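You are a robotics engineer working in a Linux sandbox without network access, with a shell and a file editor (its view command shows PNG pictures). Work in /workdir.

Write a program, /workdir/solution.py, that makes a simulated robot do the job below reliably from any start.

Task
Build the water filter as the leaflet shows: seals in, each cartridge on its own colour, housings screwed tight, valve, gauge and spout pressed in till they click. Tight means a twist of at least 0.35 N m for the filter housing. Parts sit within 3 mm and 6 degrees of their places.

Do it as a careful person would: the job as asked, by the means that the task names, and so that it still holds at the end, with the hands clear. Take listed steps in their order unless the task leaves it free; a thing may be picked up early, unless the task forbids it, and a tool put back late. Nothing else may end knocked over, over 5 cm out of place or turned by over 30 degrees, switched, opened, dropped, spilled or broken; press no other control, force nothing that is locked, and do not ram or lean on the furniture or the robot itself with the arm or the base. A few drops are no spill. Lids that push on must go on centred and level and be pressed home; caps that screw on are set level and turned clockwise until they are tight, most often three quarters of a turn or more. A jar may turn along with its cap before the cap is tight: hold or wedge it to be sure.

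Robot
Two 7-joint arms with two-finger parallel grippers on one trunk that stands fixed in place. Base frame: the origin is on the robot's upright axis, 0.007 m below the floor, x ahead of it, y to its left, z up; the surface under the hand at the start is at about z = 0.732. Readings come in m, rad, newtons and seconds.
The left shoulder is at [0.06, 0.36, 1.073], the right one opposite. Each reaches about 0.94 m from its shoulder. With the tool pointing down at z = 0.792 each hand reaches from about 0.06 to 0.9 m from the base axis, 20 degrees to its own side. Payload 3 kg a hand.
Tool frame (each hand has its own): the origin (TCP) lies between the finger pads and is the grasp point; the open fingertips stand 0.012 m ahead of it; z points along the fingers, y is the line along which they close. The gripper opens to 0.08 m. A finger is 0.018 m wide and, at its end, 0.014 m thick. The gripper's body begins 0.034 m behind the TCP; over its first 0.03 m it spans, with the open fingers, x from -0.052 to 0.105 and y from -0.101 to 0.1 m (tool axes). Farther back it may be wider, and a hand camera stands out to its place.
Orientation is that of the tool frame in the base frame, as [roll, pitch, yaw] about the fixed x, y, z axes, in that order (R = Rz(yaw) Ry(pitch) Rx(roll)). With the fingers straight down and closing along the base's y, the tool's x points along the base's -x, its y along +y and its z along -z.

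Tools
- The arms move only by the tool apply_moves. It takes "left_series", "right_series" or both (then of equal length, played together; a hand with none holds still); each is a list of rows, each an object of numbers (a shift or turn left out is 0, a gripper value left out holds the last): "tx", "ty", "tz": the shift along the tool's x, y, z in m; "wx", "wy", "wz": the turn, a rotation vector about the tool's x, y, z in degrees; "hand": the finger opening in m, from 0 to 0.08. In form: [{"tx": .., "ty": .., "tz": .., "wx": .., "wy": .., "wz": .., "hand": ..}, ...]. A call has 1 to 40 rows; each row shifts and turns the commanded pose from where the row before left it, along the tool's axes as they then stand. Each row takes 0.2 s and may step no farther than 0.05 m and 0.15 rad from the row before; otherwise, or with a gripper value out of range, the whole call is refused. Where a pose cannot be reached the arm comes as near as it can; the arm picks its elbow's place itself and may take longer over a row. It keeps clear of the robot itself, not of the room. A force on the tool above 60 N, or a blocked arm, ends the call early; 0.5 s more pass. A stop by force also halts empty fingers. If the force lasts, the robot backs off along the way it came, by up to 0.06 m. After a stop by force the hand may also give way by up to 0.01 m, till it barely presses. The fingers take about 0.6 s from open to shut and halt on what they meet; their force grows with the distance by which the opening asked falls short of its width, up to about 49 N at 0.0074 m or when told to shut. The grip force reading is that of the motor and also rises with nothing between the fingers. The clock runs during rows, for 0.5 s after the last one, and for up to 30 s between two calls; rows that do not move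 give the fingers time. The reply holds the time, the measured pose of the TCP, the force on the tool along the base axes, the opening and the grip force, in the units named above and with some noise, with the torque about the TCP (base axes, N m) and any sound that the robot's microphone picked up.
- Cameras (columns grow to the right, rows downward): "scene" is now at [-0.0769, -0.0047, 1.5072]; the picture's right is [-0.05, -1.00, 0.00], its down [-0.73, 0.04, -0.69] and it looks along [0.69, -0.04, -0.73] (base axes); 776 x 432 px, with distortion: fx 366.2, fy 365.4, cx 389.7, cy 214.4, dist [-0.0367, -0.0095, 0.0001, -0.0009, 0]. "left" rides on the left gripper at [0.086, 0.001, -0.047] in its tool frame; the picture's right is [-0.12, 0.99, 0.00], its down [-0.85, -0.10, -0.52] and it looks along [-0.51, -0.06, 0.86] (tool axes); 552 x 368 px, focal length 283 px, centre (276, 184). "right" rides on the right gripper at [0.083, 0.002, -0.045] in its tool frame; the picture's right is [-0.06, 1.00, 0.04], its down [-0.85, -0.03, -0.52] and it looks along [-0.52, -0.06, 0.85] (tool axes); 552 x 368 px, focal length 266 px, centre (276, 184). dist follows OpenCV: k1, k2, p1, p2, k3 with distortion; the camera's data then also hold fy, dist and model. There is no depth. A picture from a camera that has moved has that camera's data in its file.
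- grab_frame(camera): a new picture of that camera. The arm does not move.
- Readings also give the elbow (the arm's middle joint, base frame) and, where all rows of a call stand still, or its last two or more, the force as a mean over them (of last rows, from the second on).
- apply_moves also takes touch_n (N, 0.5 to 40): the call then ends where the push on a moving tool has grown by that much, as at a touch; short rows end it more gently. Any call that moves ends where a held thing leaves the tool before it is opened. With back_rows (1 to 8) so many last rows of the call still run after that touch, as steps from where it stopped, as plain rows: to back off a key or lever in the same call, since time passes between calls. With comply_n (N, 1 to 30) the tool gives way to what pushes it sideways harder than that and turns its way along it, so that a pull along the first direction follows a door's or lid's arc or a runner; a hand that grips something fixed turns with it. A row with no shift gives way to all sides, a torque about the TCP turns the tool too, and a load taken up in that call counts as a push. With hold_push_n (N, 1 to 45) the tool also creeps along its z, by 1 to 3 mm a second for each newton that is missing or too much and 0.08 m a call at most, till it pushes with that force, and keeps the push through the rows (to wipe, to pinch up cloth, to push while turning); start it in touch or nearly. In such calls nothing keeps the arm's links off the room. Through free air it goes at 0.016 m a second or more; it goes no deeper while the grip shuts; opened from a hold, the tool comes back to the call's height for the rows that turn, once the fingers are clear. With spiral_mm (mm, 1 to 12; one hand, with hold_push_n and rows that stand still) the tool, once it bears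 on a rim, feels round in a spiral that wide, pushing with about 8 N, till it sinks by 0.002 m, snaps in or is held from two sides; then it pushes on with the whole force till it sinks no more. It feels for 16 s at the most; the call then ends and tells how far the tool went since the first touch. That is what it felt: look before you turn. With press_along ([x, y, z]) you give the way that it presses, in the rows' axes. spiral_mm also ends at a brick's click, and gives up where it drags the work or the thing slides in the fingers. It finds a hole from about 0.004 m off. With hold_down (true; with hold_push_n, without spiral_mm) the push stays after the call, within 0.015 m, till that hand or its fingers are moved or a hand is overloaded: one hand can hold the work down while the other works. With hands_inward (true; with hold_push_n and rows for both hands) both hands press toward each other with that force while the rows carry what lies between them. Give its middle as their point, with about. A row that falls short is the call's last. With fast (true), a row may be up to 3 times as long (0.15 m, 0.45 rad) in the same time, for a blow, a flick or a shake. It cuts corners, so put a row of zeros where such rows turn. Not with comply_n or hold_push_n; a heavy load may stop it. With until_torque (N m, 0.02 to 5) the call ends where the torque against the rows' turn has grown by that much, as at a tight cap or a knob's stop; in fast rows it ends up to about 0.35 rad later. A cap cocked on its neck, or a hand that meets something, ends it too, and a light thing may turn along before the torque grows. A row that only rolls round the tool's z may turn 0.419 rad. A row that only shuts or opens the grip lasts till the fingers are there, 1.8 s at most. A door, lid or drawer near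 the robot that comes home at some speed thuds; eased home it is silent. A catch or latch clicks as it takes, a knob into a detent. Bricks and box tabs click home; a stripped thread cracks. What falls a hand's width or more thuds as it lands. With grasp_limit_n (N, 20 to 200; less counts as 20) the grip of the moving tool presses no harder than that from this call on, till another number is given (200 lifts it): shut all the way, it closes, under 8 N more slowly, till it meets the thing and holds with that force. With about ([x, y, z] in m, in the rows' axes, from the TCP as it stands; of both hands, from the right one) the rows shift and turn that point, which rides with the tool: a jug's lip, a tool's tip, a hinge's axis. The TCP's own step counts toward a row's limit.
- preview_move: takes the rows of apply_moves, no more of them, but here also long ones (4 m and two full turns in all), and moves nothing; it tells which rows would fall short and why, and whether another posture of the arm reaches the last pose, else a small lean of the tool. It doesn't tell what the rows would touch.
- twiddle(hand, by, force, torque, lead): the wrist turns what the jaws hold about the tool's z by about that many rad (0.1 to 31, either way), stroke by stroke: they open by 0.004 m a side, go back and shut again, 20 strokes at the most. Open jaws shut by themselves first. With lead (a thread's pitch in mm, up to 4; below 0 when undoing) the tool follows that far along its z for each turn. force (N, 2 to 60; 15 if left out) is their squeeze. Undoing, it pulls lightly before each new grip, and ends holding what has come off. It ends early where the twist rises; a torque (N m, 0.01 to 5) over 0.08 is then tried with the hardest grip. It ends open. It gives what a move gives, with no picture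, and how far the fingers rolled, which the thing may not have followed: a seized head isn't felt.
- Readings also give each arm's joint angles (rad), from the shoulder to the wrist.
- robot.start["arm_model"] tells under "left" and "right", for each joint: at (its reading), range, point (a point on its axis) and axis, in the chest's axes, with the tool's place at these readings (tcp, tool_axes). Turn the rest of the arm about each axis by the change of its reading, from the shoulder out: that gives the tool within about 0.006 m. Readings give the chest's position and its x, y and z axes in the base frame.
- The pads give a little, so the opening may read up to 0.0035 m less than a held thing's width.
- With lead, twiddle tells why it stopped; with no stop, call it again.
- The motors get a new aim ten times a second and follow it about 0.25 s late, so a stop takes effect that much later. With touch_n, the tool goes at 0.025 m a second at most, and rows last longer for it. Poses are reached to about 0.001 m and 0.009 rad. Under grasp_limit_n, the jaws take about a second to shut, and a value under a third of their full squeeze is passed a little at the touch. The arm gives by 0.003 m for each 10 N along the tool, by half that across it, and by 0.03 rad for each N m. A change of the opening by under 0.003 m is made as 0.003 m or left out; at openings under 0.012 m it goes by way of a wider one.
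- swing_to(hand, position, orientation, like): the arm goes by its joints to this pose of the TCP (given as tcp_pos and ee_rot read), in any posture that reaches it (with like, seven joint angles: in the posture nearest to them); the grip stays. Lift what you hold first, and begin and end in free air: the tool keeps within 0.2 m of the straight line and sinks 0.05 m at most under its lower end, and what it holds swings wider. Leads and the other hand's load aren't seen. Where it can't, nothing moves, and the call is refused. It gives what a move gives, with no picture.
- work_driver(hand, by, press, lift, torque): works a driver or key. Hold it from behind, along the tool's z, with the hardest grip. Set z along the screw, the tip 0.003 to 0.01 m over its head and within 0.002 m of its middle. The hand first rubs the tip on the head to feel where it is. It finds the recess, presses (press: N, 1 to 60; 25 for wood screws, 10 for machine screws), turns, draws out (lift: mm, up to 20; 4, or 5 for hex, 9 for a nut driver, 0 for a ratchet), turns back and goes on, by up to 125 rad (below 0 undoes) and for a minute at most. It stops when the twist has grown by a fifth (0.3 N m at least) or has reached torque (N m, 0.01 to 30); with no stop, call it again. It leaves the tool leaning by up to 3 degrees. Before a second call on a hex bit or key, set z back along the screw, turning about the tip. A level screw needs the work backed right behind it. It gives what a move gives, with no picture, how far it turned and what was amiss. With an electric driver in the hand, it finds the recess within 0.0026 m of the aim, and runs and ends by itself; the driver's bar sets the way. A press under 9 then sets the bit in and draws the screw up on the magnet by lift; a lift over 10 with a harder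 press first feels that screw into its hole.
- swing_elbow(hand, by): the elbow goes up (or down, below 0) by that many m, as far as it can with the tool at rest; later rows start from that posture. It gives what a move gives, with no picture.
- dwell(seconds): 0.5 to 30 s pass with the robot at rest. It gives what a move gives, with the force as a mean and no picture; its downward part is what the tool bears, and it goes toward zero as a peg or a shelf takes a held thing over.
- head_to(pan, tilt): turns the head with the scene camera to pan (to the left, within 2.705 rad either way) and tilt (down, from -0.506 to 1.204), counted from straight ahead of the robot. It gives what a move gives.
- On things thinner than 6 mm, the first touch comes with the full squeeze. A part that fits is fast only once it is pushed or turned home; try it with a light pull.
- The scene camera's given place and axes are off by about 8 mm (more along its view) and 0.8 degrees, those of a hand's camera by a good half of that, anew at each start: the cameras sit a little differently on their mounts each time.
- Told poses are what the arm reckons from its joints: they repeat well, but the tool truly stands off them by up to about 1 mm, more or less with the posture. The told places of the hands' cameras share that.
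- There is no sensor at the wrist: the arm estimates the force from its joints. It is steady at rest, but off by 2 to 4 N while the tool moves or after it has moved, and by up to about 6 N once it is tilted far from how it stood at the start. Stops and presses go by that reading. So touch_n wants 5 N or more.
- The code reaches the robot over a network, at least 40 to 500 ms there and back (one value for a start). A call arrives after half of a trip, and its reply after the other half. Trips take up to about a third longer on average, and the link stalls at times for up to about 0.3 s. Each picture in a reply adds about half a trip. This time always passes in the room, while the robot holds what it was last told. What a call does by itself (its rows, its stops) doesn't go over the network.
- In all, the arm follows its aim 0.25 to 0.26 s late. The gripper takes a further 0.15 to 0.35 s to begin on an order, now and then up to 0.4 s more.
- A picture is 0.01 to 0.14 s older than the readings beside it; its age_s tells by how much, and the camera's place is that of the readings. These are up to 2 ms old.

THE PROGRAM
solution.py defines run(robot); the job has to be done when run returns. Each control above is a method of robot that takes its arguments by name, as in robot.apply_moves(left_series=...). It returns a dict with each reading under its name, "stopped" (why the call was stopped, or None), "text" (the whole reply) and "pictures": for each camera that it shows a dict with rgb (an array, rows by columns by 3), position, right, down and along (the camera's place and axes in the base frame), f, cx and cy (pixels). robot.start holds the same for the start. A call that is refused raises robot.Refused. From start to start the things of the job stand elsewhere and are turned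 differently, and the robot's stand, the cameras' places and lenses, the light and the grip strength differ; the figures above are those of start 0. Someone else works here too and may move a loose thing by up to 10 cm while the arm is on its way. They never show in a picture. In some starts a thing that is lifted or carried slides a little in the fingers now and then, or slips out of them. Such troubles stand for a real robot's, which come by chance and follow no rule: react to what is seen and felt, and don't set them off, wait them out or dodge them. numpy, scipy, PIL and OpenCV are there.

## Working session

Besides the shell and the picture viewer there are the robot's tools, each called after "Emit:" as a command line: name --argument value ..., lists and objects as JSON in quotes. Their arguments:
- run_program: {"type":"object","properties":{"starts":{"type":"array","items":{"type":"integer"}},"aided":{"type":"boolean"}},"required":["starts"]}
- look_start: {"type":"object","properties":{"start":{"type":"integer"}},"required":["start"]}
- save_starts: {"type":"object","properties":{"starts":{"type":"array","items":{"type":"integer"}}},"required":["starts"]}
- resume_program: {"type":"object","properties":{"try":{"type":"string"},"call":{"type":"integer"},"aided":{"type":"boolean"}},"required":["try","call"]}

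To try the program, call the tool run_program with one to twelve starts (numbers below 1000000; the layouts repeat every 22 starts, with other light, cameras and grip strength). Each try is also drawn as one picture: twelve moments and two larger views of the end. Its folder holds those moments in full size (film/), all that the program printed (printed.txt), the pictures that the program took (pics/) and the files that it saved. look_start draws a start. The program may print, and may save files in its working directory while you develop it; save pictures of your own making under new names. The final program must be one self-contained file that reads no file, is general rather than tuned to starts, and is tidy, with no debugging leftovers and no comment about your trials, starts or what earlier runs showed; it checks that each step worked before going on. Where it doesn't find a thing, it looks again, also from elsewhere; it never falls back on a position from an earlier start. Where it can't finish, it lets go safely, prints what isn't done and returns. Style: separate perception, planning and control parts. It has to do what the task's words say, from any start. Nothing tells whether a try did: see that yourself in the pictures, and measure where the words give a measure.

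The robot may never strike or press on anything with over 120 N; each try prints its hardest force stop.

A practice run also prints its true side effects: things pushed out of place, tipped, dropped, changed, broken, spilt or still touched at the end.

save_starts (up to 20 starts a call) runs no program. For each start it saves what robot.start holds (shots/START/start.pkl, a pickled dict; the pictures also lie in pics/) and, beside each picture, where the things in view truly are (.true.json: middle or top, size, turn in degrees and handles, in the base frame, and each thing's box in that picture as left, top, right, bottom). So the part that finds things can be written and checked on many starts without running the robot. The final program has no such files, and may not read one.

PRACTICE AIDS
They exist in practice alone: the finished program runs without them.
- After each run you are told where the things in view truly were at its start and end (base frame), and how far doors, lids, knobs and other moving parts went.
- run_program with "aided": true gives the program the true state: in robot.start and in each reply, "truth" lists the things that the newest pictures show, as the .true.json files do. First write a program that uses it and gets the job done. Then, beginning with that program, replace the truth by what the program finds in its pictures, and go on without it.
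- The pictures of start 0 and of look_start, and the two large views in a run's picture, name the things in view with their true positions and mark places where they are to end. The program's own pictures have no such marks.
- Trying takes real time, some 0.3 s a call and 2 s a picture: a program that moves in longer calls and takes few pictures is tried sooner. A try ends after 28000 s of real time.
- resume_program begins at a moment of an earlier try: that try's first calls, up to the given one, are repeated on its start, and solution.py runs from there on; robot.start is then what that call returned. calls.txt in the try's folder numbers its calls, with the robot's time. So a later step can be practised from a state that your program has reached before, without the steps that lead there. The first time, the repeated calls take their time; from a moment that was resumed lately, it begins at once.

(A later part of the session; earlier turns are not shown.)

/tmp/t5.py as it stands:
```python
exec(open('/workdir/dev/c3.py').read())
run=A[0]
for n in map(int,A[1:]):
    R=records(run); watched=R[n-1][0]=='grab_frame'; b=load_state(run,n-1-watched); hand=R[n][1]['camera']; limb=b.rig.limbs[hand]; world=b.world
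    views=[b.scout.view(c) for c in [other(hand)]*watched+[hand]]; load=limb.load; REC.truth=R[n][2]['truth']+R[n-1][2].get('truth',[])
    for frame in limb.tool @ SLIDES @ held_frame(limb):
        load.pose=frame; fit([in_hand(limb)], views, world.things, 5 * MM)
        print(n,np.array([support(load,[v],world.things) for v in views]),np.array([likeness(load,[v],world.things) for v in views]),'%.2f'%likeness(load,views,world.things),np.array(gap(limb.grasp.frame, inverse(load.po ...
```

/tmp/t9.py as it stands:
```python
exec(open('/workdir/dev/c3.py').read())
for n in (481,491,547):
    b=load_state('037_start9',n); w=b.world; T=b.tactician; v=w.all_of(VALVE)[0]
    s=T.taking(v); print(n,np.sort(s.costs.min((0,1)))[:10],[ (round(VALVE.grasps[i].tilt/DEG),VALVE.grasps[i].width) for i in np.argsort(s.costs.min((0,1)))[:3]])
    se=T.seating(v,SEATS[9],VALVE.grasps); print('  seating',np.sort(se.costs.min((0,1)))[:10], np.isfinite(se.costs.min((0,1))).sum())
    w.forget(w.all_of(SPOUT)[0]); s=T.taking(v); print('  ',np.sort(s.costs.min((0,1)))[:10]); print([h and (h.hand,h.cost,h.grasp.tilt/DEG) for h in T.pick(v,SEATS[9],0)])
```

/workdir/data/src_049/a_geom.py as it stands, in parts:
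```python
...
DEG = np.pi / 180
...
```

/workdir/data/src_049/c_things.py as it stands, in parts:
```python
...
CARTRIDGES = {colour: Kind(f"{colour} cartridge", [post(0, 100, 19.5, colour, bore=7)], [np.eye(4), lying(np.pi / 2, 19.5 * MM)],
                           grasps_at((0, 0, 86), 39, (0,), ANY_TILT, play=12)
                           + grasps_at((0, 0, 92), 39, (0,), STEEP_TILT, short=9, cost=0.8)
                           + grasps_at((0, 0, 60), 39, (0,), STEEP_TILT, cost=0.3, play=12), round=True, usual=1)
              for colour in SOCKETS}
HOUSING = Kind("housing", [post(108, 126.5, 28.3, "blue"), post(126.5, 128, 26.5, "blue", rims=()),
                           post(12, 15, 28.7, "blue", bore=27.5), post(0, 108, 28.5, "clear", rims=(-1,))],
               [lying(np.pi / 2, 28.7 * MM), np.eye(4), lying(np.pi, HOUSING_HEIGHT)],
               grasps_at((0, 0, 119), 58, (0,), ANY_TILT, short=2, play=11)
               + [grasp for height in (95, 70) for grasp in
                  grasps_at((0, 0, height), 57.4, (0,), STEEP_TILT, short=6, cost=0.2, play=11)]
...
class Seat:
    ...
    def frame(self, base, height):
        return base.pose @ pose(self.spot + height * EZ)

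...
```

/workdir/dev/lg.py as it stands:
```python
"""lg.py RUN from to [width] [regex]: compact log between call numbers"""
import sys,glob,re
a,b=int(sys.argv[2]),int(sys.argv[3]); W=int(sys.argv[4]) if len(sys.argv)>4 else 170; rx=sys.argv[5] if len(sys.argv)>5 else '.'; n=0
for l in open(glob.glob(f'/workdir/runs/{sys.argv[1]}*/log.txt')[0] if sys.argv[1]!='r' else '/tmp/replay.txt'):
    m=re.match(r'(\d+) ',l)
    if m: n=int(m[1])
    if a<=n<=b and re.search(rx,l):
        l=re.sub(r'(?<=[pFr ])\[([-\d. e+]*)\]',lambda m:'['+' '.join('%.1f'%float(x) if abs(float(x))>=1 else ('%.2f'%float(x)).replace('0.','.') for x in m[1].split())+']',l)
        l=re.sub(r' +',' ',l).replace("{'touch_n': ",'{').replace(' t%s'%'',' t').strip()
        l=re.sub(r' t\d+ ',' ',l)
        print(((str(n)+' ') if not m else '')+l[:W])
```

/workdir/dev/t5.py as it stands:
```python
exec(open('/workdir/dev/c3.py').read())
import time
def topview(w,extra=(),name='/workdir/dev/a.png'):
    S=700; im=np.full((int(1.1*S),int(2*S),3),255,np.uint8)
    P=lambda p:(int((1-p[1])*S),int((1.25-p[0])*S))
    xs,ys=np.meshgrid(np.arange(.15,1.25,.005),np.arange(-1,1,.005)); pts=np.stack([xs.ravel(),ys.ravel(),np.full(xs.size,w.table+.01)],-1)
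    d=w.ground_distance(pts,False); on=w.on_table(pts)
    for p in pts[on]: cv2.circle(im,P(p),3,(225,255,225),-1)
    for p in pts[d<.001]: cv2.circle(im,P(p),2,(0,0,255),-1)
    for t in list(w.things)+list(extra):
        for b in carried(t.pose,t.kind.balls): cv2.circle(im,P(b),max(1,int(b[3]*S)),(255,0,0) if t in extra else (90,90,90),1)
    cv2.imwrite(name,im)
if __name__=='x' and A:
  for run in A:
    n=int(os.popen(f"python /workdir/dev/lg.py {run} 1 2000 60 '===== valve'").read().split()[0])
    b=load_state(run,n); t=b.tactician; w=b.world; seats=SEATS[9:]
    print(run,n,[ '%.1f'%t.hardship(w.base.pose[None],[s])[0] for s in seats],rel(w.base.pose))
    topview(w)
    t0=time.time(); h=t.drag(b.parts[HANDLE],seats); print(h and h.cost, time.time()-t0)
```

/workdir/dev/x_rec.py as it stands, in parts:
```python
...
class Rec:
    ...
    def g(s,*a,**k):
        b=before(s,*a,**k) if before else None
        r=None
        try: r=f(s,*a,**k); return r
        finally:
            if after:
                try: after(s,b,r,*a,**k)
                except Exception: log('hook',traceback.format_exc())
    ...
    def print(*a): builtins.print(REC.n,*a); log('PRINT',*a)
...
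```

```bash
cd /workdir && cat src/m_planning.py; cat dev/t9.py; cat dev/c3.py
```

```text
# ======================================================================================
# Planning
# ======================================================================================

FAR = 0.05
FINGERS = 2 * len(FINGER_BALLS)
APPROACH = 0.06
LIFT = 0.07


class Failure(Exception):
    """A step could not be planned or did not work."""


@dataclass
class Limb:
    """One arm as it stands: its joints, its tool's pose, its opening and what it holds."""
    arm: Arm
    joints: np.ndarray
    tool: np.ndarray
    opening: float
    load: Thing = None
    grasp: Grasp = None

    def put(self, tool):
        self.tool = tool
        if self.load:
            self.load.pose = tool @ inverse(self.grasp.frame)

    def carried_balls(self):
        """Balls of the hand and its load, in the tool's frame."""
        balls = hand_balls(self.opening)
        return balls if self.load is None else np.vstack([balls, carried(inverse(self.grasp.frame), self.load.kind.balls)])

    def balls(self, joints=None):
        tool, links = self.arm.shape(self.joints if joints is None else joints)
        return np.concatenate([carried(tool, self.carried_balls()), links], -2)


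@dataclass
class Stop:
    """A short straight path of the tool, with a posture for each of its poses."""
    hand: str
    tools: np.ndarray
    joints: np.ndarray
    cost: float


def batches(items, size=500):
    return [items[start:start + size] for start in range(0, len(items), size)]


def crowding(room, least, ample):
    """The cost of having little room; infinite below the least."""
    return np.where(room < least, np.inf, 2.5 * np.clip((ample - room) / (ample - least), 0, 1) ** 2)


class Planner:
    """Finds postures and ways for the arms among the things of a world."""

    def __init__(self, world, limbs):
        self.world, self.limbs, self.random = world, limbs, np.random.default_rng(0)
        self.mishaps = []

    def rooms(self, balls, skip=(), table=True):
        """The free room round each ball, as far as it matters."""
        flat = balls.reshape(-1, 4)
        room = np.minimum(self.world.ground_distance(flat[:, :3], table) - flat[:, 3] + 1.5 * MM, FAR)
        loads = [limb.load for limb in self.limbs.values()]
        for thing in self.world.things:
            if thing not in skip and thing not in loads:
                near = np.nonzero(norm(flat[:, :3] - thing.middle) - flat[:, 3] < thing.kind.reach + FAR)[0]
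                if len(near):
                    distance = thing.kind.distance(apply(inverse(thing.pose), flat[near, :3]))
                    room[near] = np.minimum(room[near], distance - flat[near, 3])
        return room.reshape(balls.shape[:-1])

    def hand_cost(self, tools, openings, skip=(), touched=(), floor=0.0):
        """How tight it is for the hand along paths of poses (paths by poses); the fingers may meet what is touched."""
        costs = np.zeros(len(tools))
        for batch in batches(np.arange(len(tools))):
            balls = hand_balls(np.broadcast_to(openings[batch, None], tools[batch].shape[:-2]))
            balls = np.concatenate([apply(tools[batch], balls[..., :3]), balls[..., 3:]], -1)
            fingers = self.rooms(balls[..., :FINGERS, :], (*skip, *touched), table=False).min((-1, -2))
            fingers[(balls[..., 2] - balls[..., 3]).min((-1, -2)) < floor] = 0
            palm = self.rooms(balls[..., FINGERS:, :], skip).min((-1, -2))
            costs[batch] = 0.6 * crowding(fingers, 2.2 * MM, 7 * MM) + crowding(palm, 4 * MM, 18 * MM)
        return costs

    def arm_room(self, hand, joints):
        """The room that the links have from the things, and the hand from the robot's own body."""
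        tool, links = self.limbs[hand].arm.shape(joints)
        front = carried(tool, np.vstack([CAMERA_BALLS, PALM_BALLS[:22:3]]))
        own = np.minimum(ball_gap(front, links[..., :-3, :]), ball_gap(np.concatenate([front, links[..., 6:, :]], -2), TRUNK_BALLS))
        return np.minimum(self.rooms(links).min(-1), own + 0.01)

    def postures(self, hand, paths, rounds, avoid=None, haste=0.1):
        """The best postures along each path of poses (paths by poses) and their costs; each round tries one more."""
        limb = self.limbs[hand]
        options = limb.arm.solve(paths.reshape(-1, 4, 4)).reshape(*paths.shape[:2], -1, 7)
        strain = limb.arm.strain(options).max(1) + haste * np.nan_to_num(limb.arm.travel(options[:, 0], limb.joints))
        strain[~(np.abs(np.diff(options, axis=1)).max((1, 3), initial=0) < 0.9)] = np.inf
        joints, costs = np.full(paths.shape[:2] + (7,), np.nan), np.full(len(paths), np.inf)
        for _ in range(rounds):
            best = strain.argmin(1)
            rows = np.nonzero(strain.min(1) < costs)[0]
            if not len(rows):
                break
            chosen = options[rows, :, best[rows]]
            room = self.arm_room(hand, chosen).min(-1)
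            if avoid is not None:
                room = np.minimum(room, ball_gap(limb.balls(chosen), avoid).min(-1) - 0.01)
            total = strain[rows, best[rows]] + crowding(room, 0.003, 0.05) + 2 * crowding(room, 0.003, 0.02)
            better = total < costs[rows]
            costs[rows[better]], joints[rows[better]] = total[better], chosen[better]
            strain[rows] = np.where(limb.arm.travel(options[rows, 0], chosen[:, None, 0]) < 0.15, np.inf, strain[rows])
        return joints, costs

    def stops(self, hand, paths, costs, **options):
        """The best postures along the paths whose costs are finite, and the costs with theirs added.

        Poses of the tool like those in which something went wrong cost more.
        """
        joints = np.full(paths.shape[:2] + (7,), np.nan)
        costs, live = np.array(costs, float), np.nonzero(np.isfinite(costs))[0]
        for batch in batches(live):
            joints[batch], extra = self.postures(hand, paths[batch], 3 if len(live) > 400 else 10, **options)
            costs[batch] += extra
        for tool in self.mishaps:
            costs += 1.5 * np.exp(-(((paths - tool) * (2, 2, 2, 25)) ** 2).sum((2, 3)).min(1))
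        return joints, costs

    def best_stop(self, hand, paths, costs, **options):
        joints, costs = self.stops(hand, paths, costs, **options)
        best = costs.argmin()
        return Stop(hand, paths[best], joints[best], costs[best]) if np.isfinite(costs[best]) else None

    # ---- ways between postures

    def posture_room(self, hand, joints):
        limb = self.limbs[hand]
        balls = limb.balls(joints)
        room = np.minimum(self.rooms(balls).min(-1), self.arm_room(hand, joints) + 0.015)
        return np.minimum(room, ball_gap(balls, self.limbs[other(hand)].balls()) - 0.01)

    def route(self, hand, goal):
        """Postures that lead to the goal, joined by straight lines in the joints' space; None if there is no way."""
        tries = ((0.03, 30), (0.03, 80), (0.02, 30), (0.02, 80), (0.012, 30), (0.012, 80))
        return next(filter(None, (self.route_within(hand, goal, margin, count) for margin, count in tries)), None)

    def route_within(self, hand, goal, margin, count):
        """A route that keeps a margin except near its ends, among so many scattered postures."""
        arm, start = self.limbs[hand].arm, self.limbs[hand].joints
        ends = np.array([start, goal])
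        end_rooms = self.posture_room(hand, ends)

        def free(joints):
            allowed = end_rooms - 0.003 + 0.1 * arm.travel(joints[:, None], ends)
            return self.posture_room(hand, joints) >= np.minimum(allowed.min(1), margin)

        def clear(a, b):
            shares = np.linspace(0, 1, int(arm.travel(a, b) / 0.012) + 3)[1:-1, None]
            return all(free(a + part * (b - a)).all() for part in (shares[2::5], shares) if len(part))

        if clear(start, goal):
            return [goal]
        nodes = self.via_postures(arm, start, goal, count)
        nodes = np.vstack([ends, nodes[free(nodes)]])
        way = lazy_path(arm.travel(nodes[:, None], nodes) + 0.15, lambda i, j: clear(nodes[i], nodes[j]))
        return way and list(nodes[way[1:]])

    def via_postures(self, arm, start, goal, count):
        """Postures worth passing through: raised ones near the straight way, and scattered ones."""
        line = start + np.linspace(0, 1, 5)[:, None] * (goal - start)
        raised = np.vstack([line - lift * np.eye(7)[1] for lift in (0.12, 0.3, 0.55)])
        tools = arm.tool(np.array([start, goal]))
        away = [np.array([shifted(tool, height * EZ) for height in (0.05, 0.12, 0.22, 0.34)] + [backed(tool, 0.08)]) for tool in tools]
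        options = [arm.solve(poses) for poses in away]
        near = [option[np.nan_to_num(arm.travel(option, end), nan=9).argmin()] for group, end in zip(options, (start, goal))
                for option in group]
        loose = self.random.choice(raised, count)
        loose = loose + self.random.normal(size=(count, 7)) * (0.3, 0.2, 0.25, 0.3, 0.5, 0.4, 0.6)
        nodes = np.vstack([raised, near, loose])
        return nodes[np.isfinite(arm.strain(nodes))]

    def rest_posture(self, hand):
        """The arm drawn aside, out of the other's way and out of the head camera's view."""
        side = 1 if hand == "left" else -1
        tools = np.array([[pose((x, side * 0.5, self.world.table + 0.44)) @ turned(EZ, yaw) @ DOWN]
                          for x in (0.3, 0.36) for yaw in (-1.2, 0, 1.2)])
        return self.best_stop(hand, tools, np.repeat([0.0, 0.3], 3), haste=0.5).joints[0]

    # ---- places to look from

    def viewpoint(self, hand, points, mount, distance=0.22, elevation=55 * DEG, unlike=(), unrolled=(), work=()):
        """A posture from which the hand's camera sees the points.

        The view is unlike the given directions, and the picture's right is unlike the unrolled ones.
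        It leaves the other arm room for the postures of its work.
        """
        limb, target = self.limbs[hand], np.mean(points, axis=0)
        sides = np.array([np.cos(up) * heading(azimuth) + np.sin(up) * EZ
                          for up in np.array([8, 22, 38, 54, 70]) * DEG for azimuth in circle(16)] + [EZ])
        ranges = distance * np.array([1, 1.25, 1.6, 2.1])
        sides, ranges = np.tile(sides, (len(ranges), 1)), np.repeat(ranges, len(sides))
        eyes = target + ranges[:, None] * sides
        worker = replace(self.limbs[other(hand)], load=None)
        busy = np.vstack(worker.balls(np.vstack([worker.joints, *work])))
        seen = np.mean([self.world.visible(np.tile(point, (len(eyes), 1)), eyes, busy, slack=0.025) for point in points], axis=0)
        costs = 2.5 * np.log(ranges / distance) + 1.2 * (np.arcsin(sides[:, 2]) - elevation) ** 2 + 6 * (1 - seen)
        for side in unlike:
            costs += 2.5 * (sides @ unit(side)) ** 4
        rolls = turned(EZ, circle(8))
        for batch in np.array_split(np.argsort(costs), 5):
            tools = (pose(eyes[batch], axes_along(-sides[batch]))[:, None] @ rolls @ inverse(mount)).reshape(-1, 1, 4, 4)
            balls = carried(tools[:, 0], limb.carried_balls())
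            room = np.minimum(self.rooms(balls).min(-1), ball_gap(balls, busy) - 0.02)
            total = np.repeat(costs[batch], len(rolls)) + crowding(room, 0.018, 0.045)
            for right in unrolled:
                total += 2.5 * np.maximum(tools[:, 0, :3, 1] @ right, 0) ** 2
            stop = self.best_stop(hand, tools, total, avoid=busy, haste=0.8)
            if stop:
                return stop
        return None


def lazy_path(lengths, clear):
    """The shortest path from node 0 to node 1, asking as few edges as needed whether they are clear."""
    queue, done = [(lengths[0, 1], 0.0, [0])], set()
    for _ in range(400):
        while queue and queue[0][2][-1] in done:
            heapq.heappop(queue)
        if not queue:
            break
        _, length, way = heapq.heappop(queue)
        if len(way) > 1 and not clear(*way[-2:]):
            continue
        if way[-1] == 1:
            return way
        done.add(way[-1])
        for node in set(range(len(lengths))) - done:
            total = length + lengths[way[-1], node]
            heapq.heappush(queue, (total + lengths[node, 1] * (node != 1), total, way + [node]))
    return None
exec(open('/workdir/dev/t5.py').read().replace("if __name__=='x' and A:","if 0:"))
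run,n,si=A[0],int(A[1]),int(A[2]); seat=SEATS[si]; k=seat.kind
b=load_state(run,n); t=b.tactician; w=b.world; th=(w.loose(k)+w.all_of(k))[0]
topview(w,[th])
def summ(st):
    d={}
    for i,g in enumerate(st.grasps):
        for h in (0,1):
            c=st.costs[h,:,i].min()
            if c<np.inf: key=('lr'[h],round(g.width*1e3),round(g.tilt/DEG)); d[key]=min(d.get(key,99),c)
    return ' '.join('%s%d/%d:%.1f'%(*k,v) for k,v in sorted(d.items()))
print('take',summ(t.taking(th))); print('seat',summ(t.seating(th,seat,k.grasps)))
print('hard',t.hardship(w.base.pose[None],[seat]))
if len(A)>3:
    s=t.shove(th); print('shove',s and (s.cost,np.round(place(s.tools),3)))
import sys; __name__='x'; A=sys.argv[1:]
exec(open('/workdir/dev/replay.py').read())
def views_of(run):
    R=records(run); start=decode(R[0][2])
    class Rb: pass
    rb=Rb(); rb.start=start; rig=Rig(rb); w=World(.73); sc=Scout(rig,Tactician(Planner(w,rig.limbs)),None); out={}
    for i,(n,k,r) in enumerate(R[1:],1):
        if isinstance(r,str): continue
        if n=='grab_frame':
            rig.picture=lambda c: decode(r)['pictures'][c]; v=sc.view(k['camera']); v.truth=r.get('truth',[]); v.hand=k['camera']; out[i]=v
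        else: rig.note(r)
    for c in sc.cameras.values(): c.grey=table_colour([v for v in list(out.values())[:10] if v.camera is c],.725)
    return sc,out
def true_base(v):
    t=[t for t in v.truth if 'base' in t['name']]
    return t and flat_pose(*t[0]['centre'][:2],t[0]['foot_top_z'][0],t[0]['yaw']*DEG)

class REC: n=0; truth=[]
from functools import lru_cache
records=lru_cache(4)(records)
@lru_cache(8)
def states(run): return pickle.load(open((glob.glob(f'/workdir/runs/{run}*/states.pkl')+[f'/workdir/data/states/{run}.pkl'])[0],'rb'))
def load_state(run,n,loose=False):
    """A builder as it was after call n, on a replay that goes on from there."""
    global REC,_logf
    S=states(run)[n]; rp=Replay(run); _logf=sys.stdout if os.environ.get('V') else open('/tmp/replay.txt','a'); REC=Rec(rp); b=Builder(REC); rp.i=REC.n=n
    w=b.world; w.table=S['table']; w.extent=None if S['extent'] is None else Delaunay(S['extent'])
    K={k.name:k for k in [BASE,LEAFLET,UNSEEN,*STOCK]}
    w.things=[Thing(K[k],p) for k,p,m in S['things']]
    for t,(k,p,m) in zip(w.things,S['things']):
        if m: w.mount(t)
    if S['clutter']:
        g=Grid((0,0),(1,1),.1); g.__dict__=S['clutter'][0]; w.clutter=Clutter(g,{}); w.clutter.gaps={k:v.astype(float) for k,v in S['clutter'][1].items()}
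    for h,c in b.scout.cameras.items(): c.pose,c.grey=S['cams'][h]
    b.rig.aims=dict(S['aims']); b.parts={SEATS[s]:w.things[t] for s,t in S['parts'].items() if t is not None}
    b.rig.reply=next(r[2] for r in rp.R[n::-1] if r[0]!='grab_frame' and not isinstance(r[2],str))
    for h,l in b.rig.limbs.items():
        l.joints,l.tool,l.opening,i,g=S['limbs'][h]; l.load=None if i is None else w.things[i]; l.grasp=g and Grasp(**{k:g[k] for k in ('frame','width','opening','cost')})
    return b
def views_at(run,n,calls):
    b=load_state(run,n); R=records(run); out=[]
    for i in calls:
        if R[i][0]=='grab_frame':
            bb=load_state(run,i-1); bb.scout.cameras=b.scout.cameras; v=bb.scout.view(R[i][1]['camera']); v.truth=R[i][2].get('truth',[]); v.n=i; out.append(v)
    c=b.scout.cameras; b=load_state(run,n); b.scout.cameras=c; return b,out
```

```bash
cd /workdir && export OMP_NUM_THREADS=1 && python dev/lg.py 049_start189 0 2000 170 'PRINT|=====|pick|left the' | head -70; time python dev/t9.py 049_start189 429 8 s
```

```text
53 ===== seal at the black spigot
53 pick ['right tilt 0 w6 cost 0.4', None]
89 ===== seal at the white spigot
89 pick ['right tilt 0 w6 cost 0.1', None]
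120 ===== seal at the orange spigot
120 pick ['right tilt 0 w6 cost 0.6', None]
153 ===== black cartridge
153 pick ['right tilt 42 w39 cost 4.6', None]
181 ===== white cartridge
181 pick ['left tilt 42 w39 cost 3.7', None]
204 ===== orange cartridge
204 pick ['right tilt 0 w39 cost 0.1', None]
227 ===== housing at the black spigot
227 pick ['left tilt 105 w57 cost 2.1', 'left tilt 105 w57 cost 2.8']
231 PRINT housing at the black spigot: the housing is not where it was
288 ===== housing at the black spigot
288 pick [None, None]
288 pick ['left tilt 78 w58 cost 3.9', None]
356 ===== housing at the white spigot
356 pick [None, None]
356 pick ['right tilt 10 w58 cost 0.3', None]
424 ===== housing at the orange spigot
424 pick [None, None]
429 PRINT housing at the orange spigot: no housing can be taken as it lies
472 ===== housing at the orange spigot
472 pick [None, None]
477 PRINT housing at the orange spigot: no housing can be taken as it lies
520 ===== housing at the orange spigot
520 pick [None, None]
526 PRINT housing at the orange spigot: no housing can be taken as it lies
569 ===== housing at the orange spigot
569 pick [None, None]
574 PRINT housing at the orange spigot: no housing can be taken as it lies
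617 ===== housing at the orange spigot
617 pick [None, None]
622 PRINT housing at the orange spigot: no housing can be taken as it lies
664 ===== housing at the orange spigot
664 pick [None, None]
664 PRINT housing at the orange spigot: no housing can be taken as it lies
706 ===== housing at the orange spigot
706 pick [None, None]
712 PRINT housing at the orange spigot: no housing can be taken as it lies
757 ===== housing at the orange spigot
757 pick [None, None]
757 PRINT housing at the orange spigot: no housing can be taken as it lies
757 PRINT Stopped: the housing at the orange spigot could not be fitted.
760 PRINT Not done: housing at the orange spigot, valve, gauge, spout.
760 PRINT real 3202 cpu 694 mem 678
take 
seat l57/66:0.9 l57/78:1.9 l58/0:0.1 l58/10:0.1 l58/20:0.2 l58/30:0.2 l58/42:0.3 l58/54:0.4 l58/66:0.6 l58/78:1.0 l58/90:4.0 r57/66:1.2 r57/78:1.7 r58/0:0.1 r58/10:0.1 r58/20:0.2 r58/30:0.3 r58/42:0.5 r58/54:0.6 r58/66:1.0 r58/78:1.2
hard [0.]
shove (np.float64(1.4842176375425207), array([[0.83, 0.21, 0.81],
       [0.85, 0.2 , 0.75],
       [0.85, 0.2 , 0.75],
       [0.86, 0.2 , 0.75],
       [0.86, 0.2 , 0.75],
       [0.86, 0.2 , 0.75],
       [0.87, 0.19, 0.75],
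       [0.87, 0.19, 0.75],
       [0.88, 0.19, 0.75],
       [0.88, 0.19, 0.75],
       [0.86, 0.2 , 0.81]]))
real	0m5.303s
user	0m3.757s
sys	0m0.680s
```

View /workdir/dev/a.png

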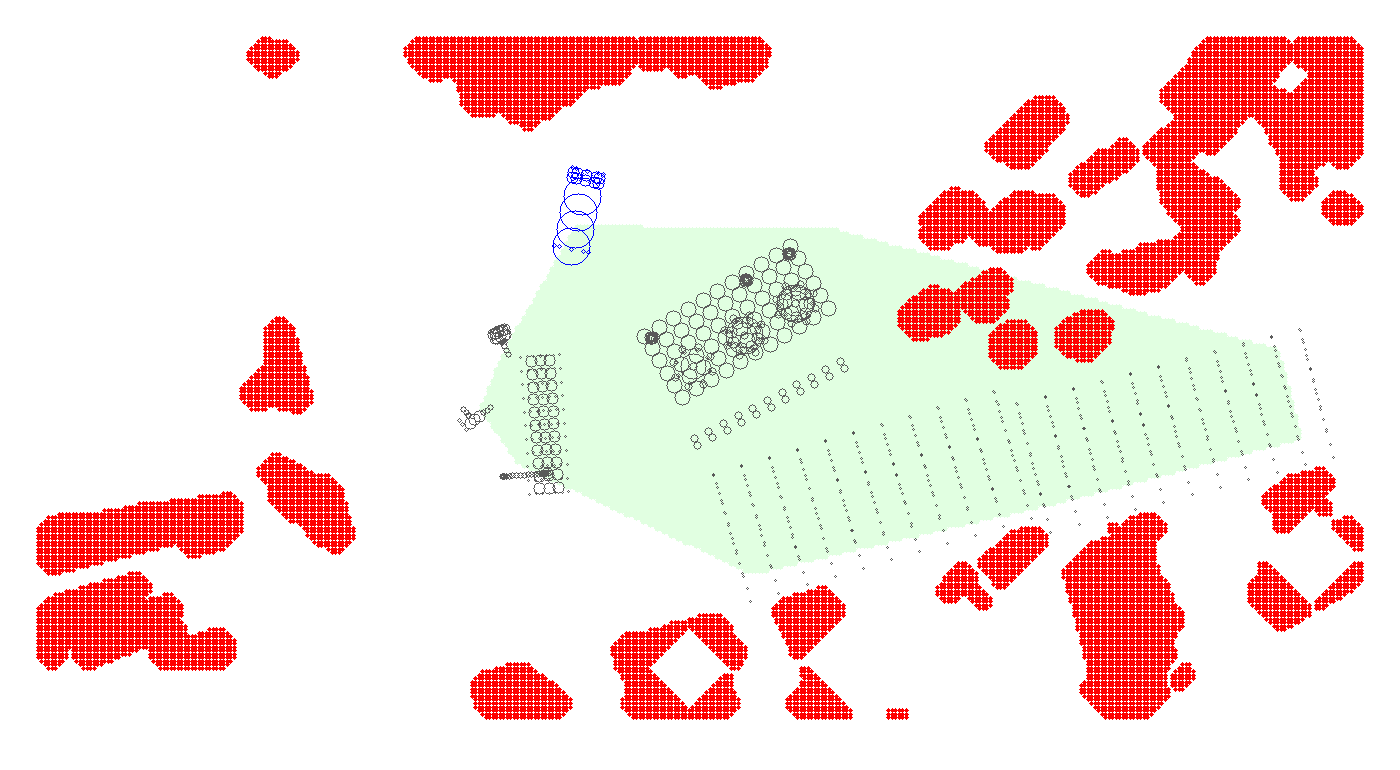

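```bash
cd /workdir; export OMP_NUM_THREADS=1 && python dev/lg.py 049_start189 225 290 200 | cut -c1-200 | head -50; ls runs/049_start189 runs/049_start189/film
```

```text
225 pic right
226 r swing p[727.4 15.8 958.8] F[-.10 -1.4 -.50] T[ 0.35 -0.18 -0.03] w47.4 q[ 0.46 0.74 0.09 1.28 -0.12 1.01 1.42]
227 pic right
227 refresh base moved [-.00 -.05 .00] 0.0deg sup 0.72 like 0.77 TE [-.97 .22 .05] yaw 121.0 tilt 0
227 refresh orange cartridge moved [.22 .10 1.7] 0.2deg sup 0.76 like 0.94 [86.1 21.6 29.7] r[-.21 -.14 -29.8] TE [-1.1 .62 -2.5] yaw 55.0 tilt 0
227 ===== housing at the black spigot
227 pick ['left tilt 105 w57 cost 2.1', 'left tilt 105 w57 cost 2.8']
228 l grip 79 p[752.8 144.2 892.3] F[-1.3 1.1 .60] T[ 0.08 -0.04 0.01] w79.7
229 l swing p[803.2 181.9 896.6] F[-.40 1.5 1.0] T[ 0.13 -0.01 0.06] w79.7 q[-0.01 0.89 0.16 1.26 0.69 1.06 0.6 ]
230 l swing p[847.6 204.4 824.9] F[-.60 1.0 .90] T[0. 0.16 0.12] w79.7 q[ 0.1 1.01 0.11 1.21 0.15 0.67 -0.15]
231 pic left
231 refresh housing moved [-.03 -.35 .00] 0.0deg sup 0.11 like 0.11 TE [51.2 -9.3 -.40] yaw 78.0 tilt 90
231 PRINT housing at the black spigot: the housing is not where it was
232 l swing p[652.2 429.3 1133.1] F[.50 .40 .50] T[-0.02 -0.13 0.21] w79.7 q[-0.07 0.04 -0.05 1.89 -0. 1.09 -0.25]
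233 l swing p[299.0 500.4 1173.8] F[.50 .60 1.8] T[-0.12 0.07 0.09] w79.7 q[-0.25 -0.94 -0.19 2.57 -0.15 1.5 -0.35]
234 r swing p[779.2 -111.2 968.1] F[-.50 -1.3 1.7] T[ 0.03 -0.12 0.01] w47.4 q[0.2 0.7 0.05 1.39 0.64 0.97 1.44]
235 pic right
236 r swing p[755.6 -197.2 920.4] F[.20 -2.9 -1.8] T[ 0.31 -0.07 0.06] w47.4 q[-0.01 0.85 0.1 1.25 0.65 1.36 -0.62]
237 pic right
238 r swing p[664.7 3.6 929.4] F[.20 -.10 1.5] T[ 0.19 -0.23 -0.05] w47.4 q[ 0.5 0.59 0.12 1.63 -0.54 0.89 1.11]
239 pic right
240 r swing p[572.1 -357.6 1158.7] F[1.6 .80 .50] T[ 0.21 0.1 -0.01] w47.4 q[ 0.23 -0.19 -0.09 2.09 -0.4 1.22 1.04]
241 r swing p[299.9 -500.4 1173.8] F[.50 -1.3 .10] T[ 0.28 -0.1 0.09] w47.4 q[-0.06 -0.97 -0.32 2.56 -0.26 1.53 0.98]
242 l swing p[628.7 442.9 1186.9] F[-.10 .20 1.0] T[ 0.01 -0.06 0.24] w79.7 q[-0.04 -0.13 -0.06 2.01 -0.22 0.98 -1.53]
243 l swing p[853.4 181.1 1009.1] F[.20 1.4 .90] T[0. 0.04 0.12] w79.7 q[ 0.13 0.67 0.11 1.46 -0.31 0.46 -2.69]
244 pic left
245 l swing p[811.7 330.1 945.6] F[.50 -1.2 -.20] T[ 0.16 -0.08 0.13] w79.7 q[-0.12 0.59 0.18 1.74 0.43 0.35 -1.97]
246 pic left
247 l swing p[733.1 139.0 945.3] F[-.40 .90 -.50] T[ 0.06 -0.12 0.06] w79.7 q[ 0.25 0.47 0.06 1.91 -0.24 0.32 1.34]
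248 pic left
249 l swing p[612.4 588.7 1080.5] F[1.0 -.50 .70] T[-0.11 0. 0.22] w79.7 q[-0.13 0.3 -0.12 1.67 -0.47 1.47 -0.9 ]
250 pic left
251 l swing p[512.2 471.5 1053.8] F[.20 .60 1.9] T[-0.07 -0.14 -0.12] w79.7 q[-0.14 0.26 -0.13 1.76 0.07 1.87 -0.36]
252 pic left
253 l swing p[695.5 263.5 1073.5] F[-1.1 .10 1.4] T[-0.08 -0.11 0.16] w79.7 q[ 0.13 0.35 -0.06 1.59 0.28 1.32 0.78]
254 pic left
255 l swing p[685.0 51.0 1070.7] F[-.30 .70 .20] T[ 0.02 0.06 -0.18] w79.7 q[0.23 0.46 0.17 1.48 0.32 1.19 1.01]
256 pic left
257 l swing p[541.2 47.5 1053.9] F[.80 .50 2.3] T[ 0.09 -0.27 -0.02] w79.7 q[0.21 0.47 0.21 1.51 0.44 1.76 1.26]
258 pic left
259 l swing p[299.6 499.9 1173.8] F[.70 -.40 1.5] T[ 0.06 -0.09 0.11] w79.7 q[-0.27 -0.93 -0.18 2.57 -0.14 1.5 0.84]
260 r swing p[511.4 -622.7 1065.0] F[-1.6 -.10 2.2] T[ 0.1 0.03 -0.05] w47.4 q[ 0.03 -0.27 -0.59 2.48 0.46 0.49 1.32]
261 pic right
262 r swing p[481.0 -372.2 1073.4] F[-.10 -1.8 -1.0] T[ 0.2 -0.16 0.05] w47.4 q[-0.02 -0.39 -0.09 2.48 0.22 1.04 1.34]
263 pic right
264 r swing p[680.1 -335.6 1069.8] F[-1.8 -2.4 .50] T[ 0.31 -0.23 -0.03] w47.4 q[ 0.05 0.1 -0.07 2.03 0.49 0.79 1.17]
265 pic right
266 r swing p[689.2 -185.6 1065.6] F[-1.1 -2.6 .00] T[ 0.3 -0.33 -0.25] w47.4 q[-0.04 0.34 0.2 1.68 0.52 1.19 0.59]
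267 pic right
268 r swing p[516.2 -8.3 1066.6] F[1.3 .00 .20] T[ 0.06 -0.1 -0.09] w47.4 q[0.42 0.24 0.16 1.74 0.24 1.42 1.35]
runs/049_start189:
calls.txt
film
film.png
log.txt
pics
printed.txt
rec.pkl
solution.py
states.pkl

runs/049_start189/film:
00_0s.png
01_40s.png
02_111s.png
03_187s.png
04_269s.png
05_376s.png
06_622s.png
07_856s.png
08_1174s.png
09_1381s.png
10_1621s.png
11_1803s.png
```

```bash
cd /workdir && export OMP_NUM_THREADS=1 && cat src/b_models.py | sed -n 60,127p; cat > dev/t17.py <<'E'
exec(open('/workdir/dev/c3.py').read())
for k in (HOUSING, CARTRIDGES['white']):
    print(k.name, [(round(g.frame[2,3]*1e3), round(g.frame[0,3]*1e3), round(g.tilt/DEG)) for g in k.grasps])
    print(' out', [(round(g.frame[2,3]*1e3), round(g.frame[0,3]*1e3), round(g.tilt/DEG)) for g in k.holds if g not in k.grasps])
E
python dev/t17.py
```

```text
        self.links += [(5, wrist, 0.062)]

    def frames(self, joints):
        """How each link has moved from the model's posture."""
        frame, result = np.eye(4), []
        for axis, point, angle in zip(self.axes, self.points, np.moveaxis(joints - self.zero, -1, 0)):
            axes = about(axis, angle)
            frame = frame @ pose(point - axes @ point, axes)
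            result.append(frame)
        return result

    def tool(self, joints):
        return self.frames(joints)[-1] @ self.zero_tool

    def shape(self, joints):
        """The tool's pose and the balls of the links."""
        frames = self.frames(joints)
        balls = [carried(frames[link], np.array([[*point, radius]])) for link, point, radius in self.links]
        return frames[-1] @ self.zero_tool, np.concatenate(balls, -2)

    def turn_pair(self, first, u, v):
        """Both pairs of angles by which two neighbouring joints bring u onto v; NaN where there are none."""
        a, b = self.axes[first], self.axes[first + 1]
        rest = (u * u).sum(-1) - (v @ a) ** 2 - (u @ b) ** 2
        across = np.sqrt(np.where(rest > -1e-6, np.maximum(rest, 0), np.nan))[..., None] * np.cross(a, b)
        middle = (v @ a)[..., None] * a + (u @ b)[..., None] * b + np.stack([across, -across])
        return angle_about(a, middle, v), angle_about(b, u, middle)

    def solve(self, tools):
        """Postures for a stack of poses: one for each swivel of the elbow and each branch, NaN where none exists."""
        axes, points = self.axes, self.points
        moves = tools @ inverse(self.zero_tool)
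        shoulder = apply(inverse(moves), self.shoulder[None])[:, 0] - points[6]
        roll = angle_about(axes[6], shoulder, points[5] - points[6])[:, None] + self.SWIVELS
        seen = (about(axes[6], roll) @ shoulder[:, None, :, None])[..., 0] + points[6] - points[5]
        upper, fore = self.shoulder - points[3], points[5] - points[3]
        cosine = (upper @ upper + fore @ fore - (seen * seen).sum(-1)) / (2 * norm(upper) * norm(fore))
        bent = angle_about(axes[3], fore, upper)
        elbow = bent - np.sign(bent) * np.arccos(np.where(np.abs(cosine) < 1, cosine, np.nan))
        twist, bend = self.turn_pair(4, seen, about(axes[3], -elbow) @ upper - fore)
        result = np.full((2,) + twist.shape + (7,), np.nan)
        index = np.nonzero(np.isfinite(twist))
        outer = [elbow[index[1:]], twist[index], bend[index], roll[index[1:]]]
        inner = moves[index[1], :3, :3]
        for axis, angle in zip(axes[:2:-1], outer[::-1]):
            inner = inner @ about(axis, -angle)
        pan, lift = self.inner_pair(inner @ axes[2])
        swivel = angle_about(axes[2], axes[3],
                             (about(axes[1], -lift) @ about(axes[0], -pan) @ (inner @ axes[3])[..., None])[..., 0])
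        result[(slice(None),) + index] = np.stack(np.broadcast_arrays(pan, lift, swivel, *outer), -1)
        middle = self.limits.mean(1)
        result = middle + wrap(result + self.zero - middle)
        return np.moveaxis(result, 2, 0).reshape(len(tools), -1, 7)

    def inner_pair(self, upper_arm):
        return self.turn_pair(0, np.broadcast_to(self.axes[2], upper_arm.shape), upper_arm)

    def strain(self, joints):
        """How awkward postures are; infinite at the joints' limits and for a straight arm."""
        room = np.minimum(joints - self.limits[:, 0], self.limits[:, 1] - joints)
        room[..., 3] = np.minimum(room[..., 3], joints[..., 3] - self.STRAIGHT_ELBOW)
        cost = 0.2 * joints[..., 0] ** 2 + 0.25 * joints[..., 2] ** 2 + 0.12 * joints[..., 4] ** 2
        cost += 12 * (np.maximum(0.5 - room, 0) ** 2).sum(-1)
        return np.where(room.min(-1) > 0.14, cost, np.inf)

    def travel(self, a, b):
        """About how far the arm's farthest point goes between two postures."""
        return norm((a - b) * self.LEVERS)
housing [(119, -2, 90), (119, -2, 78), (119, -2, 66), (119, -2, 54), (119, -2, 42), (119, -2, 30), (119, -2, 20), (119, -2, 10), (119, 0, 0), (119, 2, 10), (119, 2, 20), (119, 2, 30), (119, 2, 42), (119, 2, 54), (119, 2, 66), (119, 2, 78), (119, 2, 90), (95, -6, 90), (95, -6, 78), (95, -6, 66), (95, 6, 66), (95, 6, 78), (95, 6, 90), (95, 6, 105), (70, -6, 105), (70, -6, 90), (70, -6, 78), (70, 6, 78), (70, 6, 90), (70, 6, 105), (30, -6, 105), (30, 6, 105)]
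 out [(95, -6, 120), (95, -6, 105), (95, -6, 54), (95, -6, 42), (95, 6, 42), (95, 6, 54), (95, 6, 120), (70, -6, 120), (70, -6, 66), (70, -6, 54), (70, -6, 42), (70, 6, 42), (70, 6, 54), (70, 6, 66), (70, 6, 120), (30, -6, 148), (30, -6, 135), (30, -6, 120), (30, 6, 120), (30, 6, 135), (30, 6, 148)]
white cartridge [(86, 0, 90), (86, 0, 78), (86, 0, 66), (86, 0, 54), (86, 0, 42), (86, 0, 30), (86, 0, 20), (86, 0, 10), (86, 0, 0), (86, 0, 10), (86, 0, 20), (86, 0, 30), (86, 0, 42), (86, 0, 54), (86, 0, 66), (86, 0, 78), (86, 0, 90), (92, -9, 105), (92, -9, 90), (92, -9, 78), (92, -9, 66), (92, -9, 54), (92, -9, 42), (92, 9, 42), (92, 9, 54), (92, 9, 66), (92, 9, 78), (92, 9, 90), (92, 9, 105), (60, 0, 105), (60, 0, 90), (60, 0, 78), (60, 0, 66), (60, 0, 66), (60, 0, 78), (60, 0, 90), (60, 0, 105)]
 out [(92, -9, 120), (92, 9, 120), (60, 0, 120), (60, 0, 54), (60, 0, 42), (60, 0, 42), (60, 0, 54), (60, 0, 120)]
```

```bash
cd /workdir && sed -n 1,60p src/b_models.py; cat src/f_world.py; cat src/t_rig.py
```

```text
# ======================================================================================
# Models: the robot
# ======================================================================================

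MAX_OPENING = 80 * MM


def ball_grid(xs, ys, zs, radius):
    return mm(*[(x, y, z, radius) for x in xs for y in ys for z in zs])


# In the tool's frame; the finger's y counts outward from the face of its pad.
FINGER_BALLS = np.vstack([ball_grid((-6.5, 6.5), (2.5, 11.5), (9.5, -3.5), 2.5), ball_grid((-2, 2), (7,), (4,), 7),
                          ball_grid((-3, 3), (13,), (-11,), 7), ball_grid((-3, 3), (17,), (-20, -28), 8)])
CAMERA_BALLS = mm((93, 0, -66, 25), (68, 0, -79, 11), (50, 0, -87, 11))
PALM_BALLS = np.vstack([ball_grid((-9, 9), np.linspace(-92, 92, 11), (-46,), 13),
                        ball_grid((0,), np.linspace(-80, 80, 7), (-68, -93), 26),
                        ball_grid((-42,), (-6, 6), (-55, -73), 14), ball_grid((-22, 22), (-22, 22), (-124,), 20),
                        ball_grid((0,), (-70, 70), (-133,), 27), ball_grid((0,), (0,), (-100,), 34),
                        ball_grid((0,), (0,), (-150, -180, -210, -240), 52)])
TRUNK_BALLS = np.vstack([ball_grid((0,), (-120, 120), (700, 850, 1000), 170), ball_grid((-50,), (0,), (1250, 1450), 150)])


def finger_balls(opening):
    """Both fingers' balls in the tool's frame, for one opening or an array of them."""
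    one = FINGER_BALLS + np.asarray(opening)[..., None, None] * np.array([0, 0.5, 0, 0])
    return np.concatenate([one, one * (1, -1, 1, 1)], -2)


def hand_balls(opening):
    fingers = finger_balls(opening)
    rigid = np.vstack([PALM_BALLS, CAMERA_BALLS])
    return np.concatenate([fingers, np.broadcast_to(rigid, fingers.shape[:-2] + rigid.shape)], -2)


class Arm:
    """Kinematics of one arm, as a product of turns about its joints' axes."""

    SWIVELS = np.array([0, 4, -4, 10, -10, 18, -18, 28, -28, 40, -40, 55, -55, 75, -75, 100, -100, 135, -135, 180]) * DEG
    LEVERS = np.array([0.75, 0.75, 0.5, 0.55, 0.25, 0.25, 0.12])
    STRAIGHT_ELBOW = 0.47

    def __init__(self, start, hand):
        model = start["arm_model"][hand]
        chest = pose_from_axes(start["chest position"], start["chest axes"])
        self.zero, self.limits = np.array(model["at"]), np.array(model["range"])
        self.points, self.axes = apply(chest, model["point"]), unit(np.array(model["axis"]) @ chest[:3, :3].T)
        self.zero_tool = chest @ pose_from_axes(model["tcp"], model["tool_axes"])
        self.shoulder, elbow, wrist = self.points[[1, 3, 5]]
        forearm = self.axes[4] * np.sign(self.axes[4] @ (wrist - elbow))
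        upper = self.points[2] - self.shoulder
        self.links = [(1, self.shoulder + share * upper, 0.075) for share in (0, 0.3, 0.6)]
        self.links += [(2, self.shoulder + 0.85 * upper, 0.065)]
        self.links += [(2, elbow + side * self.axes[3], 0.064) for side in (-0.055, 0.055)]
        self.links += [(3, wrist - back * forearm, 0.062) for back in (0.33, 0.28, 0.22)]
        self.links += [(4, wrist - back * forearm + side * self.axes[5], radius)
                       for back, radius in ((0.16, 0.045), (0.11, 0.04), (0.06, 0.04), (0, 0.06)) for side in (-0.075, 0.075)]
        self.links += [(5, wrist, 0.062)]


class World:
    """What is known of the table and the things on it."""

    def __init__(self, table):
        self.table, self.things, self.clutter, self.extent = table, [], None, None
        self.mounted = {}

    def all_of(self, *kinds):
        return [thing for thing in self.things if thing.kind in kinds]

    def loose(self, kind):
        return [thing for thing in self.all_of(kind) if thing not in self.mounted]

    def forget(self, thing):
        self.things = [known for known in self.things if known is not thing]

    @property
    def base(self):
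        return self.all_of(BASE)[0]

    def set_table(self, height):
        """Corrects the table's height, and with it that of all things."""
        for thing in self.things:
            thing.pose = raised(thing.pose, height - self.table)
        self.table = height

    def mount(self, thing):
        """From now on the thing goes wherever the base goes."""
        self.mounted[thing] = inverse(self.base.pose) @ thing.pose

    def move_base(self, frame):
        self.base.pose = frame
        self.follow_base()

    def follow_base(self):
        for thing, frame in self.mounted.items():
            thing.pose = self.base.pose @ frame

    def mark_extent(self):
        """Notes the area between the things as a part of the table that is surely there."""
        self.extent = Delaunay(np.vstack([apply(thing.pose, thing.kind.corners)[:, :2] for thing in self.things]))

    def on_table(self, points):
        """Tells for each point whether it lies well within the known part of the table."""
        return (self.extent.find_simplex((points[..., None, :] + 0.04 * heading(circle(8)))[..., :2]) >= 0).all(-1)

    def ground_distance(self, points, table=True):
        """Distance from the low things that have no model, and from the table."""
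        height = points[..., 2] - self.table
        distance = height if table else np.full(height.shape, np.inf)
        return distance if self.clutter is None else np.minimum(distance, self.clutter.distance(points, height))

    def visible(self, points, eyes, balls, slack):
        """Tells for each point whether nothing known hides it from its eye; slack is the depth to which it may lie in a body."""
        depth, _ = cast(self.things, eyes, points - eyes)
        return (depth > 1 - slack / norm(points - eyes)) & ~hidden_by_balls(eyes, points, balls)


def cast(things, eyes, rays, through=None):
    """For each ray the parameter at which it meets the first solid, and the number of that solid's colour.

    The rays pass through the clear parts of one thing only.
    """
    eyes, along = np.broadcast_to(eyes, rays.shape), unit(rays)
    depth, colour = np.full(len(rays), np.inf), np.zeros(len(rays), int)
    for thing in things:
        offset = thing.middle - eyes
        near = np.nonzero((offset * offset).sum(1) - (offset * along).sum(1) ** 2 < thing.kind.reach ** 2)[0]
        local = inverse(thing.pose)
        origin, ray = apply(local, eyes[near]), rays[near] @ local[:3, :3].T
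        for solid in thing.looks if len(near) else ():
            if solid.colour != "clear" or thing is not through:
                hit = solid.first_hit(origin, ray)
                first = hit < depth[near]
                depth[near[first]], colour[near[first]] = hit[first], COLOURS.index(solid.colour)
    return depth, colour


# ======================================================================================
# Control
# ======================================================================================

ROW_SHIFT, ROW_TURN, ROW_ROLL, CALL_ROWS = 0.045, 0.14, 0.41, 40
GIVE = 0.15 * MM
FEEL, BUMP = 8.0, 12.0
EMPTY = 1.5 * MM


class Refusal(Failure):
    """The robot would not do what it was told."""


def plain(values):
    return [float(value) for value in values]


def row(shift=(0, 0, 0), turn=(0, 0, 0)):
    return dict(zip(("tx", "ty", "tz", "wx", "wy", "wz"), plain([*shift, *np.degrees(turn)])))


def rows_between(start, end, step=ROW_SHIFT):
    distance, angle = gap(start, end)
    poses = blend(start, end, np.linspace(0, 1, int(max(distance / step, angle / ROW_TURN)) + 2))
    return [row(place(move), rotvec(move[:3, :3])) for move in inverse(poses[:-1]) @ poses[1:]]


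class Rig:
    """The robot's controls in terms of poses; keeps the limbs up to date with every reply."""

    def __init__(self, robot):
        self.robot, self.clicks = robot, 0
        self.limbs = {hand: Limb(Arm(robot.start, hand), None, None, 0.0) for hand in HANDS}
        self.note(robot.start)
        self.aims = {hand: limb.tool for hand, limb in self.limbs.items()}

    def note(self, reply):
        self.reply = reply
        self.clicks += any("heard" in line and ("snap" in line or "click" in line) for line in reply["text"].lower().splitlines())
        for hand, limb in self.limbs.items():
            limb.joints, limb.opening = np.array(reply[f"{hand}_joint angles"]), reply[f"{hand}_width"]
            limb.put(pose(reply[f"{hand}_tcp_pos"], Rotation.from_euler("xyz", reply[f"{hand}_ee_rot"]).as_matrix()))

    def force(self, hand):
        return np.array(self.reply[f"{hand}_contact_force"])

    def call(self, name, **arguments):
        try:
            self.note(getattr(self.robot, name)(**arguments))
        except self.robot.Refused as refusal:
            raise Refusal(f"{name} was refused: {refusal}") from None
        for hand, limb in self.limbs.items():
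            if limb.load and (limb.opening < EMPTY or "left the tool" in str(self.reply["stopped"])):
                lost, limb.load, limb.opening, self.aims[hand] = limb.load, None, 0.0, limb.tool
                raise Failure(f"the {lost.kind.name} slipped out of the fingers")
        return self.reply["stopped"]

    def swing(self, hand, joints, tool=None, splits=4):
        """Goes to a posture by the joints, in pieces short enough for the hand and its load to keep to the planned way."""
        limb = self.limbs[hand]
        tool = limb.arm.tool(joints) if tool is None else tool
        way = place(limb.arm.tool(limb.joints + np.linspace(0, 1, 9)[:, None] * (joints - limb.joints)))
        bulge = norm(np.cross(way - way[0], unit(way[-1] - way[0]))).max()
        dip, most = min(way[0, 2], way[-1, 2]) - way[:, 2].min(), 0.95 if limb.load else np.inf
        if bulge < 0.12 and dip < 0.03 and np.abs(joints - limb.joints).max() < most and self.try_swing(hand, joints, tool):
            self.aims[hand] = limb.tool if self.reply["stopped"] else tool
        elif not splits:
            self.line(hand, tool)
        else:
            self.swing(hand, (limb.joints + joints) / 2, None, splits - 1)
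            self.swing(hand, joints, tool, splits - 1)
        if self.reply["stopped"]:
            raise Failure(f"the {hand} arm was stopped on its way: {self.reply['stopped']}")

    def try_swing(self, hand, joints, tool):
        try:
            self.call("swing_to", hand=hand, position=plain(place(tool)), like=plain(joints),
                      orientation=plain(Rotation.from_matrix(tool[:3, :3]).as_euler("xyz")))
        except Refusal:
            return False
        return True

    def play(self, hand, rows, **options):
        """Runs rows and tells why they were stopped, if they were."""
        for start in range(0, len(rows), CALL_ROWS):
            if self.call("apply_moves", **{f"{hand}_series": rows[start:start + CALL_ROWS]}, **options):
                break
        return self.reply["stopped"]

    def line(self, hand, *goals, step=ROW_SHIFT, **options):
        """Moves the tool straight from pose to pose and tells why it was stopped, if it was."""
        rows = [piece for start, end in zip((self.aims[hand], *goals), goals) for piece in rows_between(start, end, step)]
        stopped = self.play(hand, rows, **options)
        self.aims[hand] = self.limbs[hand].tool if stopped else goals[-1]
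        return stopped

    def feel(self, hand, goal, force=FEEL, step=ROW_SHIFT):
        """Moves the tool straight to a pose or till it touches something. A touch counts once it comes twice at one place."""
        for _ in range(5):
            before = self.limbs[hand].tool
            if not self.line(hand, goal, step=step, touch_n=force):
                return False
            if gap(before, self.limbs[hand].tool)[0] < 1.5 * MM:
                break
        return True

    def aim_for(self, hand, goal):
        """The aim that brings the tool to a nearby pose, given the little by which it now misses its aim."""
        return goal @ inverse(self.limbs[hand].tool) @ self.aims[hand]

    def feel_for_hole(self, hand, width):
        limb = self.limbs[hand]
        self.play(hand, [{}] * 3, hold_push_n=8, spiral_mm=width / MM, press_along=plain(-limb.tool[2, :3]))
        self.aims[hand] = limb.tool

    def bear_down(self, hand, force):
        """Presses with a tool that points down and is held where it is."""
        aim = self.aims[hand]
        self.line(hand, raised(aim, self.limbs[hand].tool[2, 3] - aim[2, 3] - 3.3 * GIVE * force))

    def press(self, hand, goal, force):
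        """Pushes a tool that points down towards a pose with about the given force."""
        self.line(hand, raised(goal, -2.3 * GIVE * force), step=2.5 * MM, touch_n=force)

    def press_till_click(self, hand):
        """Presses a gripped part straight down, harder step by step and yielding sideways, till it clicks or will not."""
        limb, start, idle, clicks = self.limbs[hand], self.aims[hand], self.force(hand), self.clicks
        origin, slant = place(limb.tool), -EZ
        for depth in np.arange(4, 40, 2.5) * MM:
            if self.line(hand, shifted(start, depth * slant)) or self.clicks > clicks or norm(self.force(hand)) > 50:
                break
            slant = slant + (GIVE * (self.force(hand) - idle) + origin - place(limb.tool)) * (1, 1, 0) / depth
        self.line(hand, raised(start, limb.tool[2, 3] - origin[2]))

    def roll(self, hand, angle, step=ROW_ROLL, **options):
        """Rolls the tool about its own axis; tells how far it got and why it was stopped, if it was."""
        limb, count = self.limbs[hand], int(abs(angle) / step) + 1
        tool, wrist = limb.tool, limb.joints[6]
        stopped = self.play(hand, [row(turn=angle / count * EZ)] * count, **options)
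        about_right = np.sign(angle) * abs(limb.joints[6] - wrist)
        rolled = about_right + wrap(angle_about(tool[:3, 2], tool[:3, 0], limb.tool[:3, 0]) - about_right)
        self.aims[hand] = limb.tool if stopped else self.aims[hand] @ turned(EZ, angle)
        return rolled, stopped

    def grip(self, hand, opening, **options):
        self.play(hand, [{"hand": float(np.clip(opening, 0, MAX_OPENING))}], **options)
        return self.limbs[hand].opening

    def picture(self, camera):
        return self.robot.grab_frame(camera=camera)["pictures"][camera]
```

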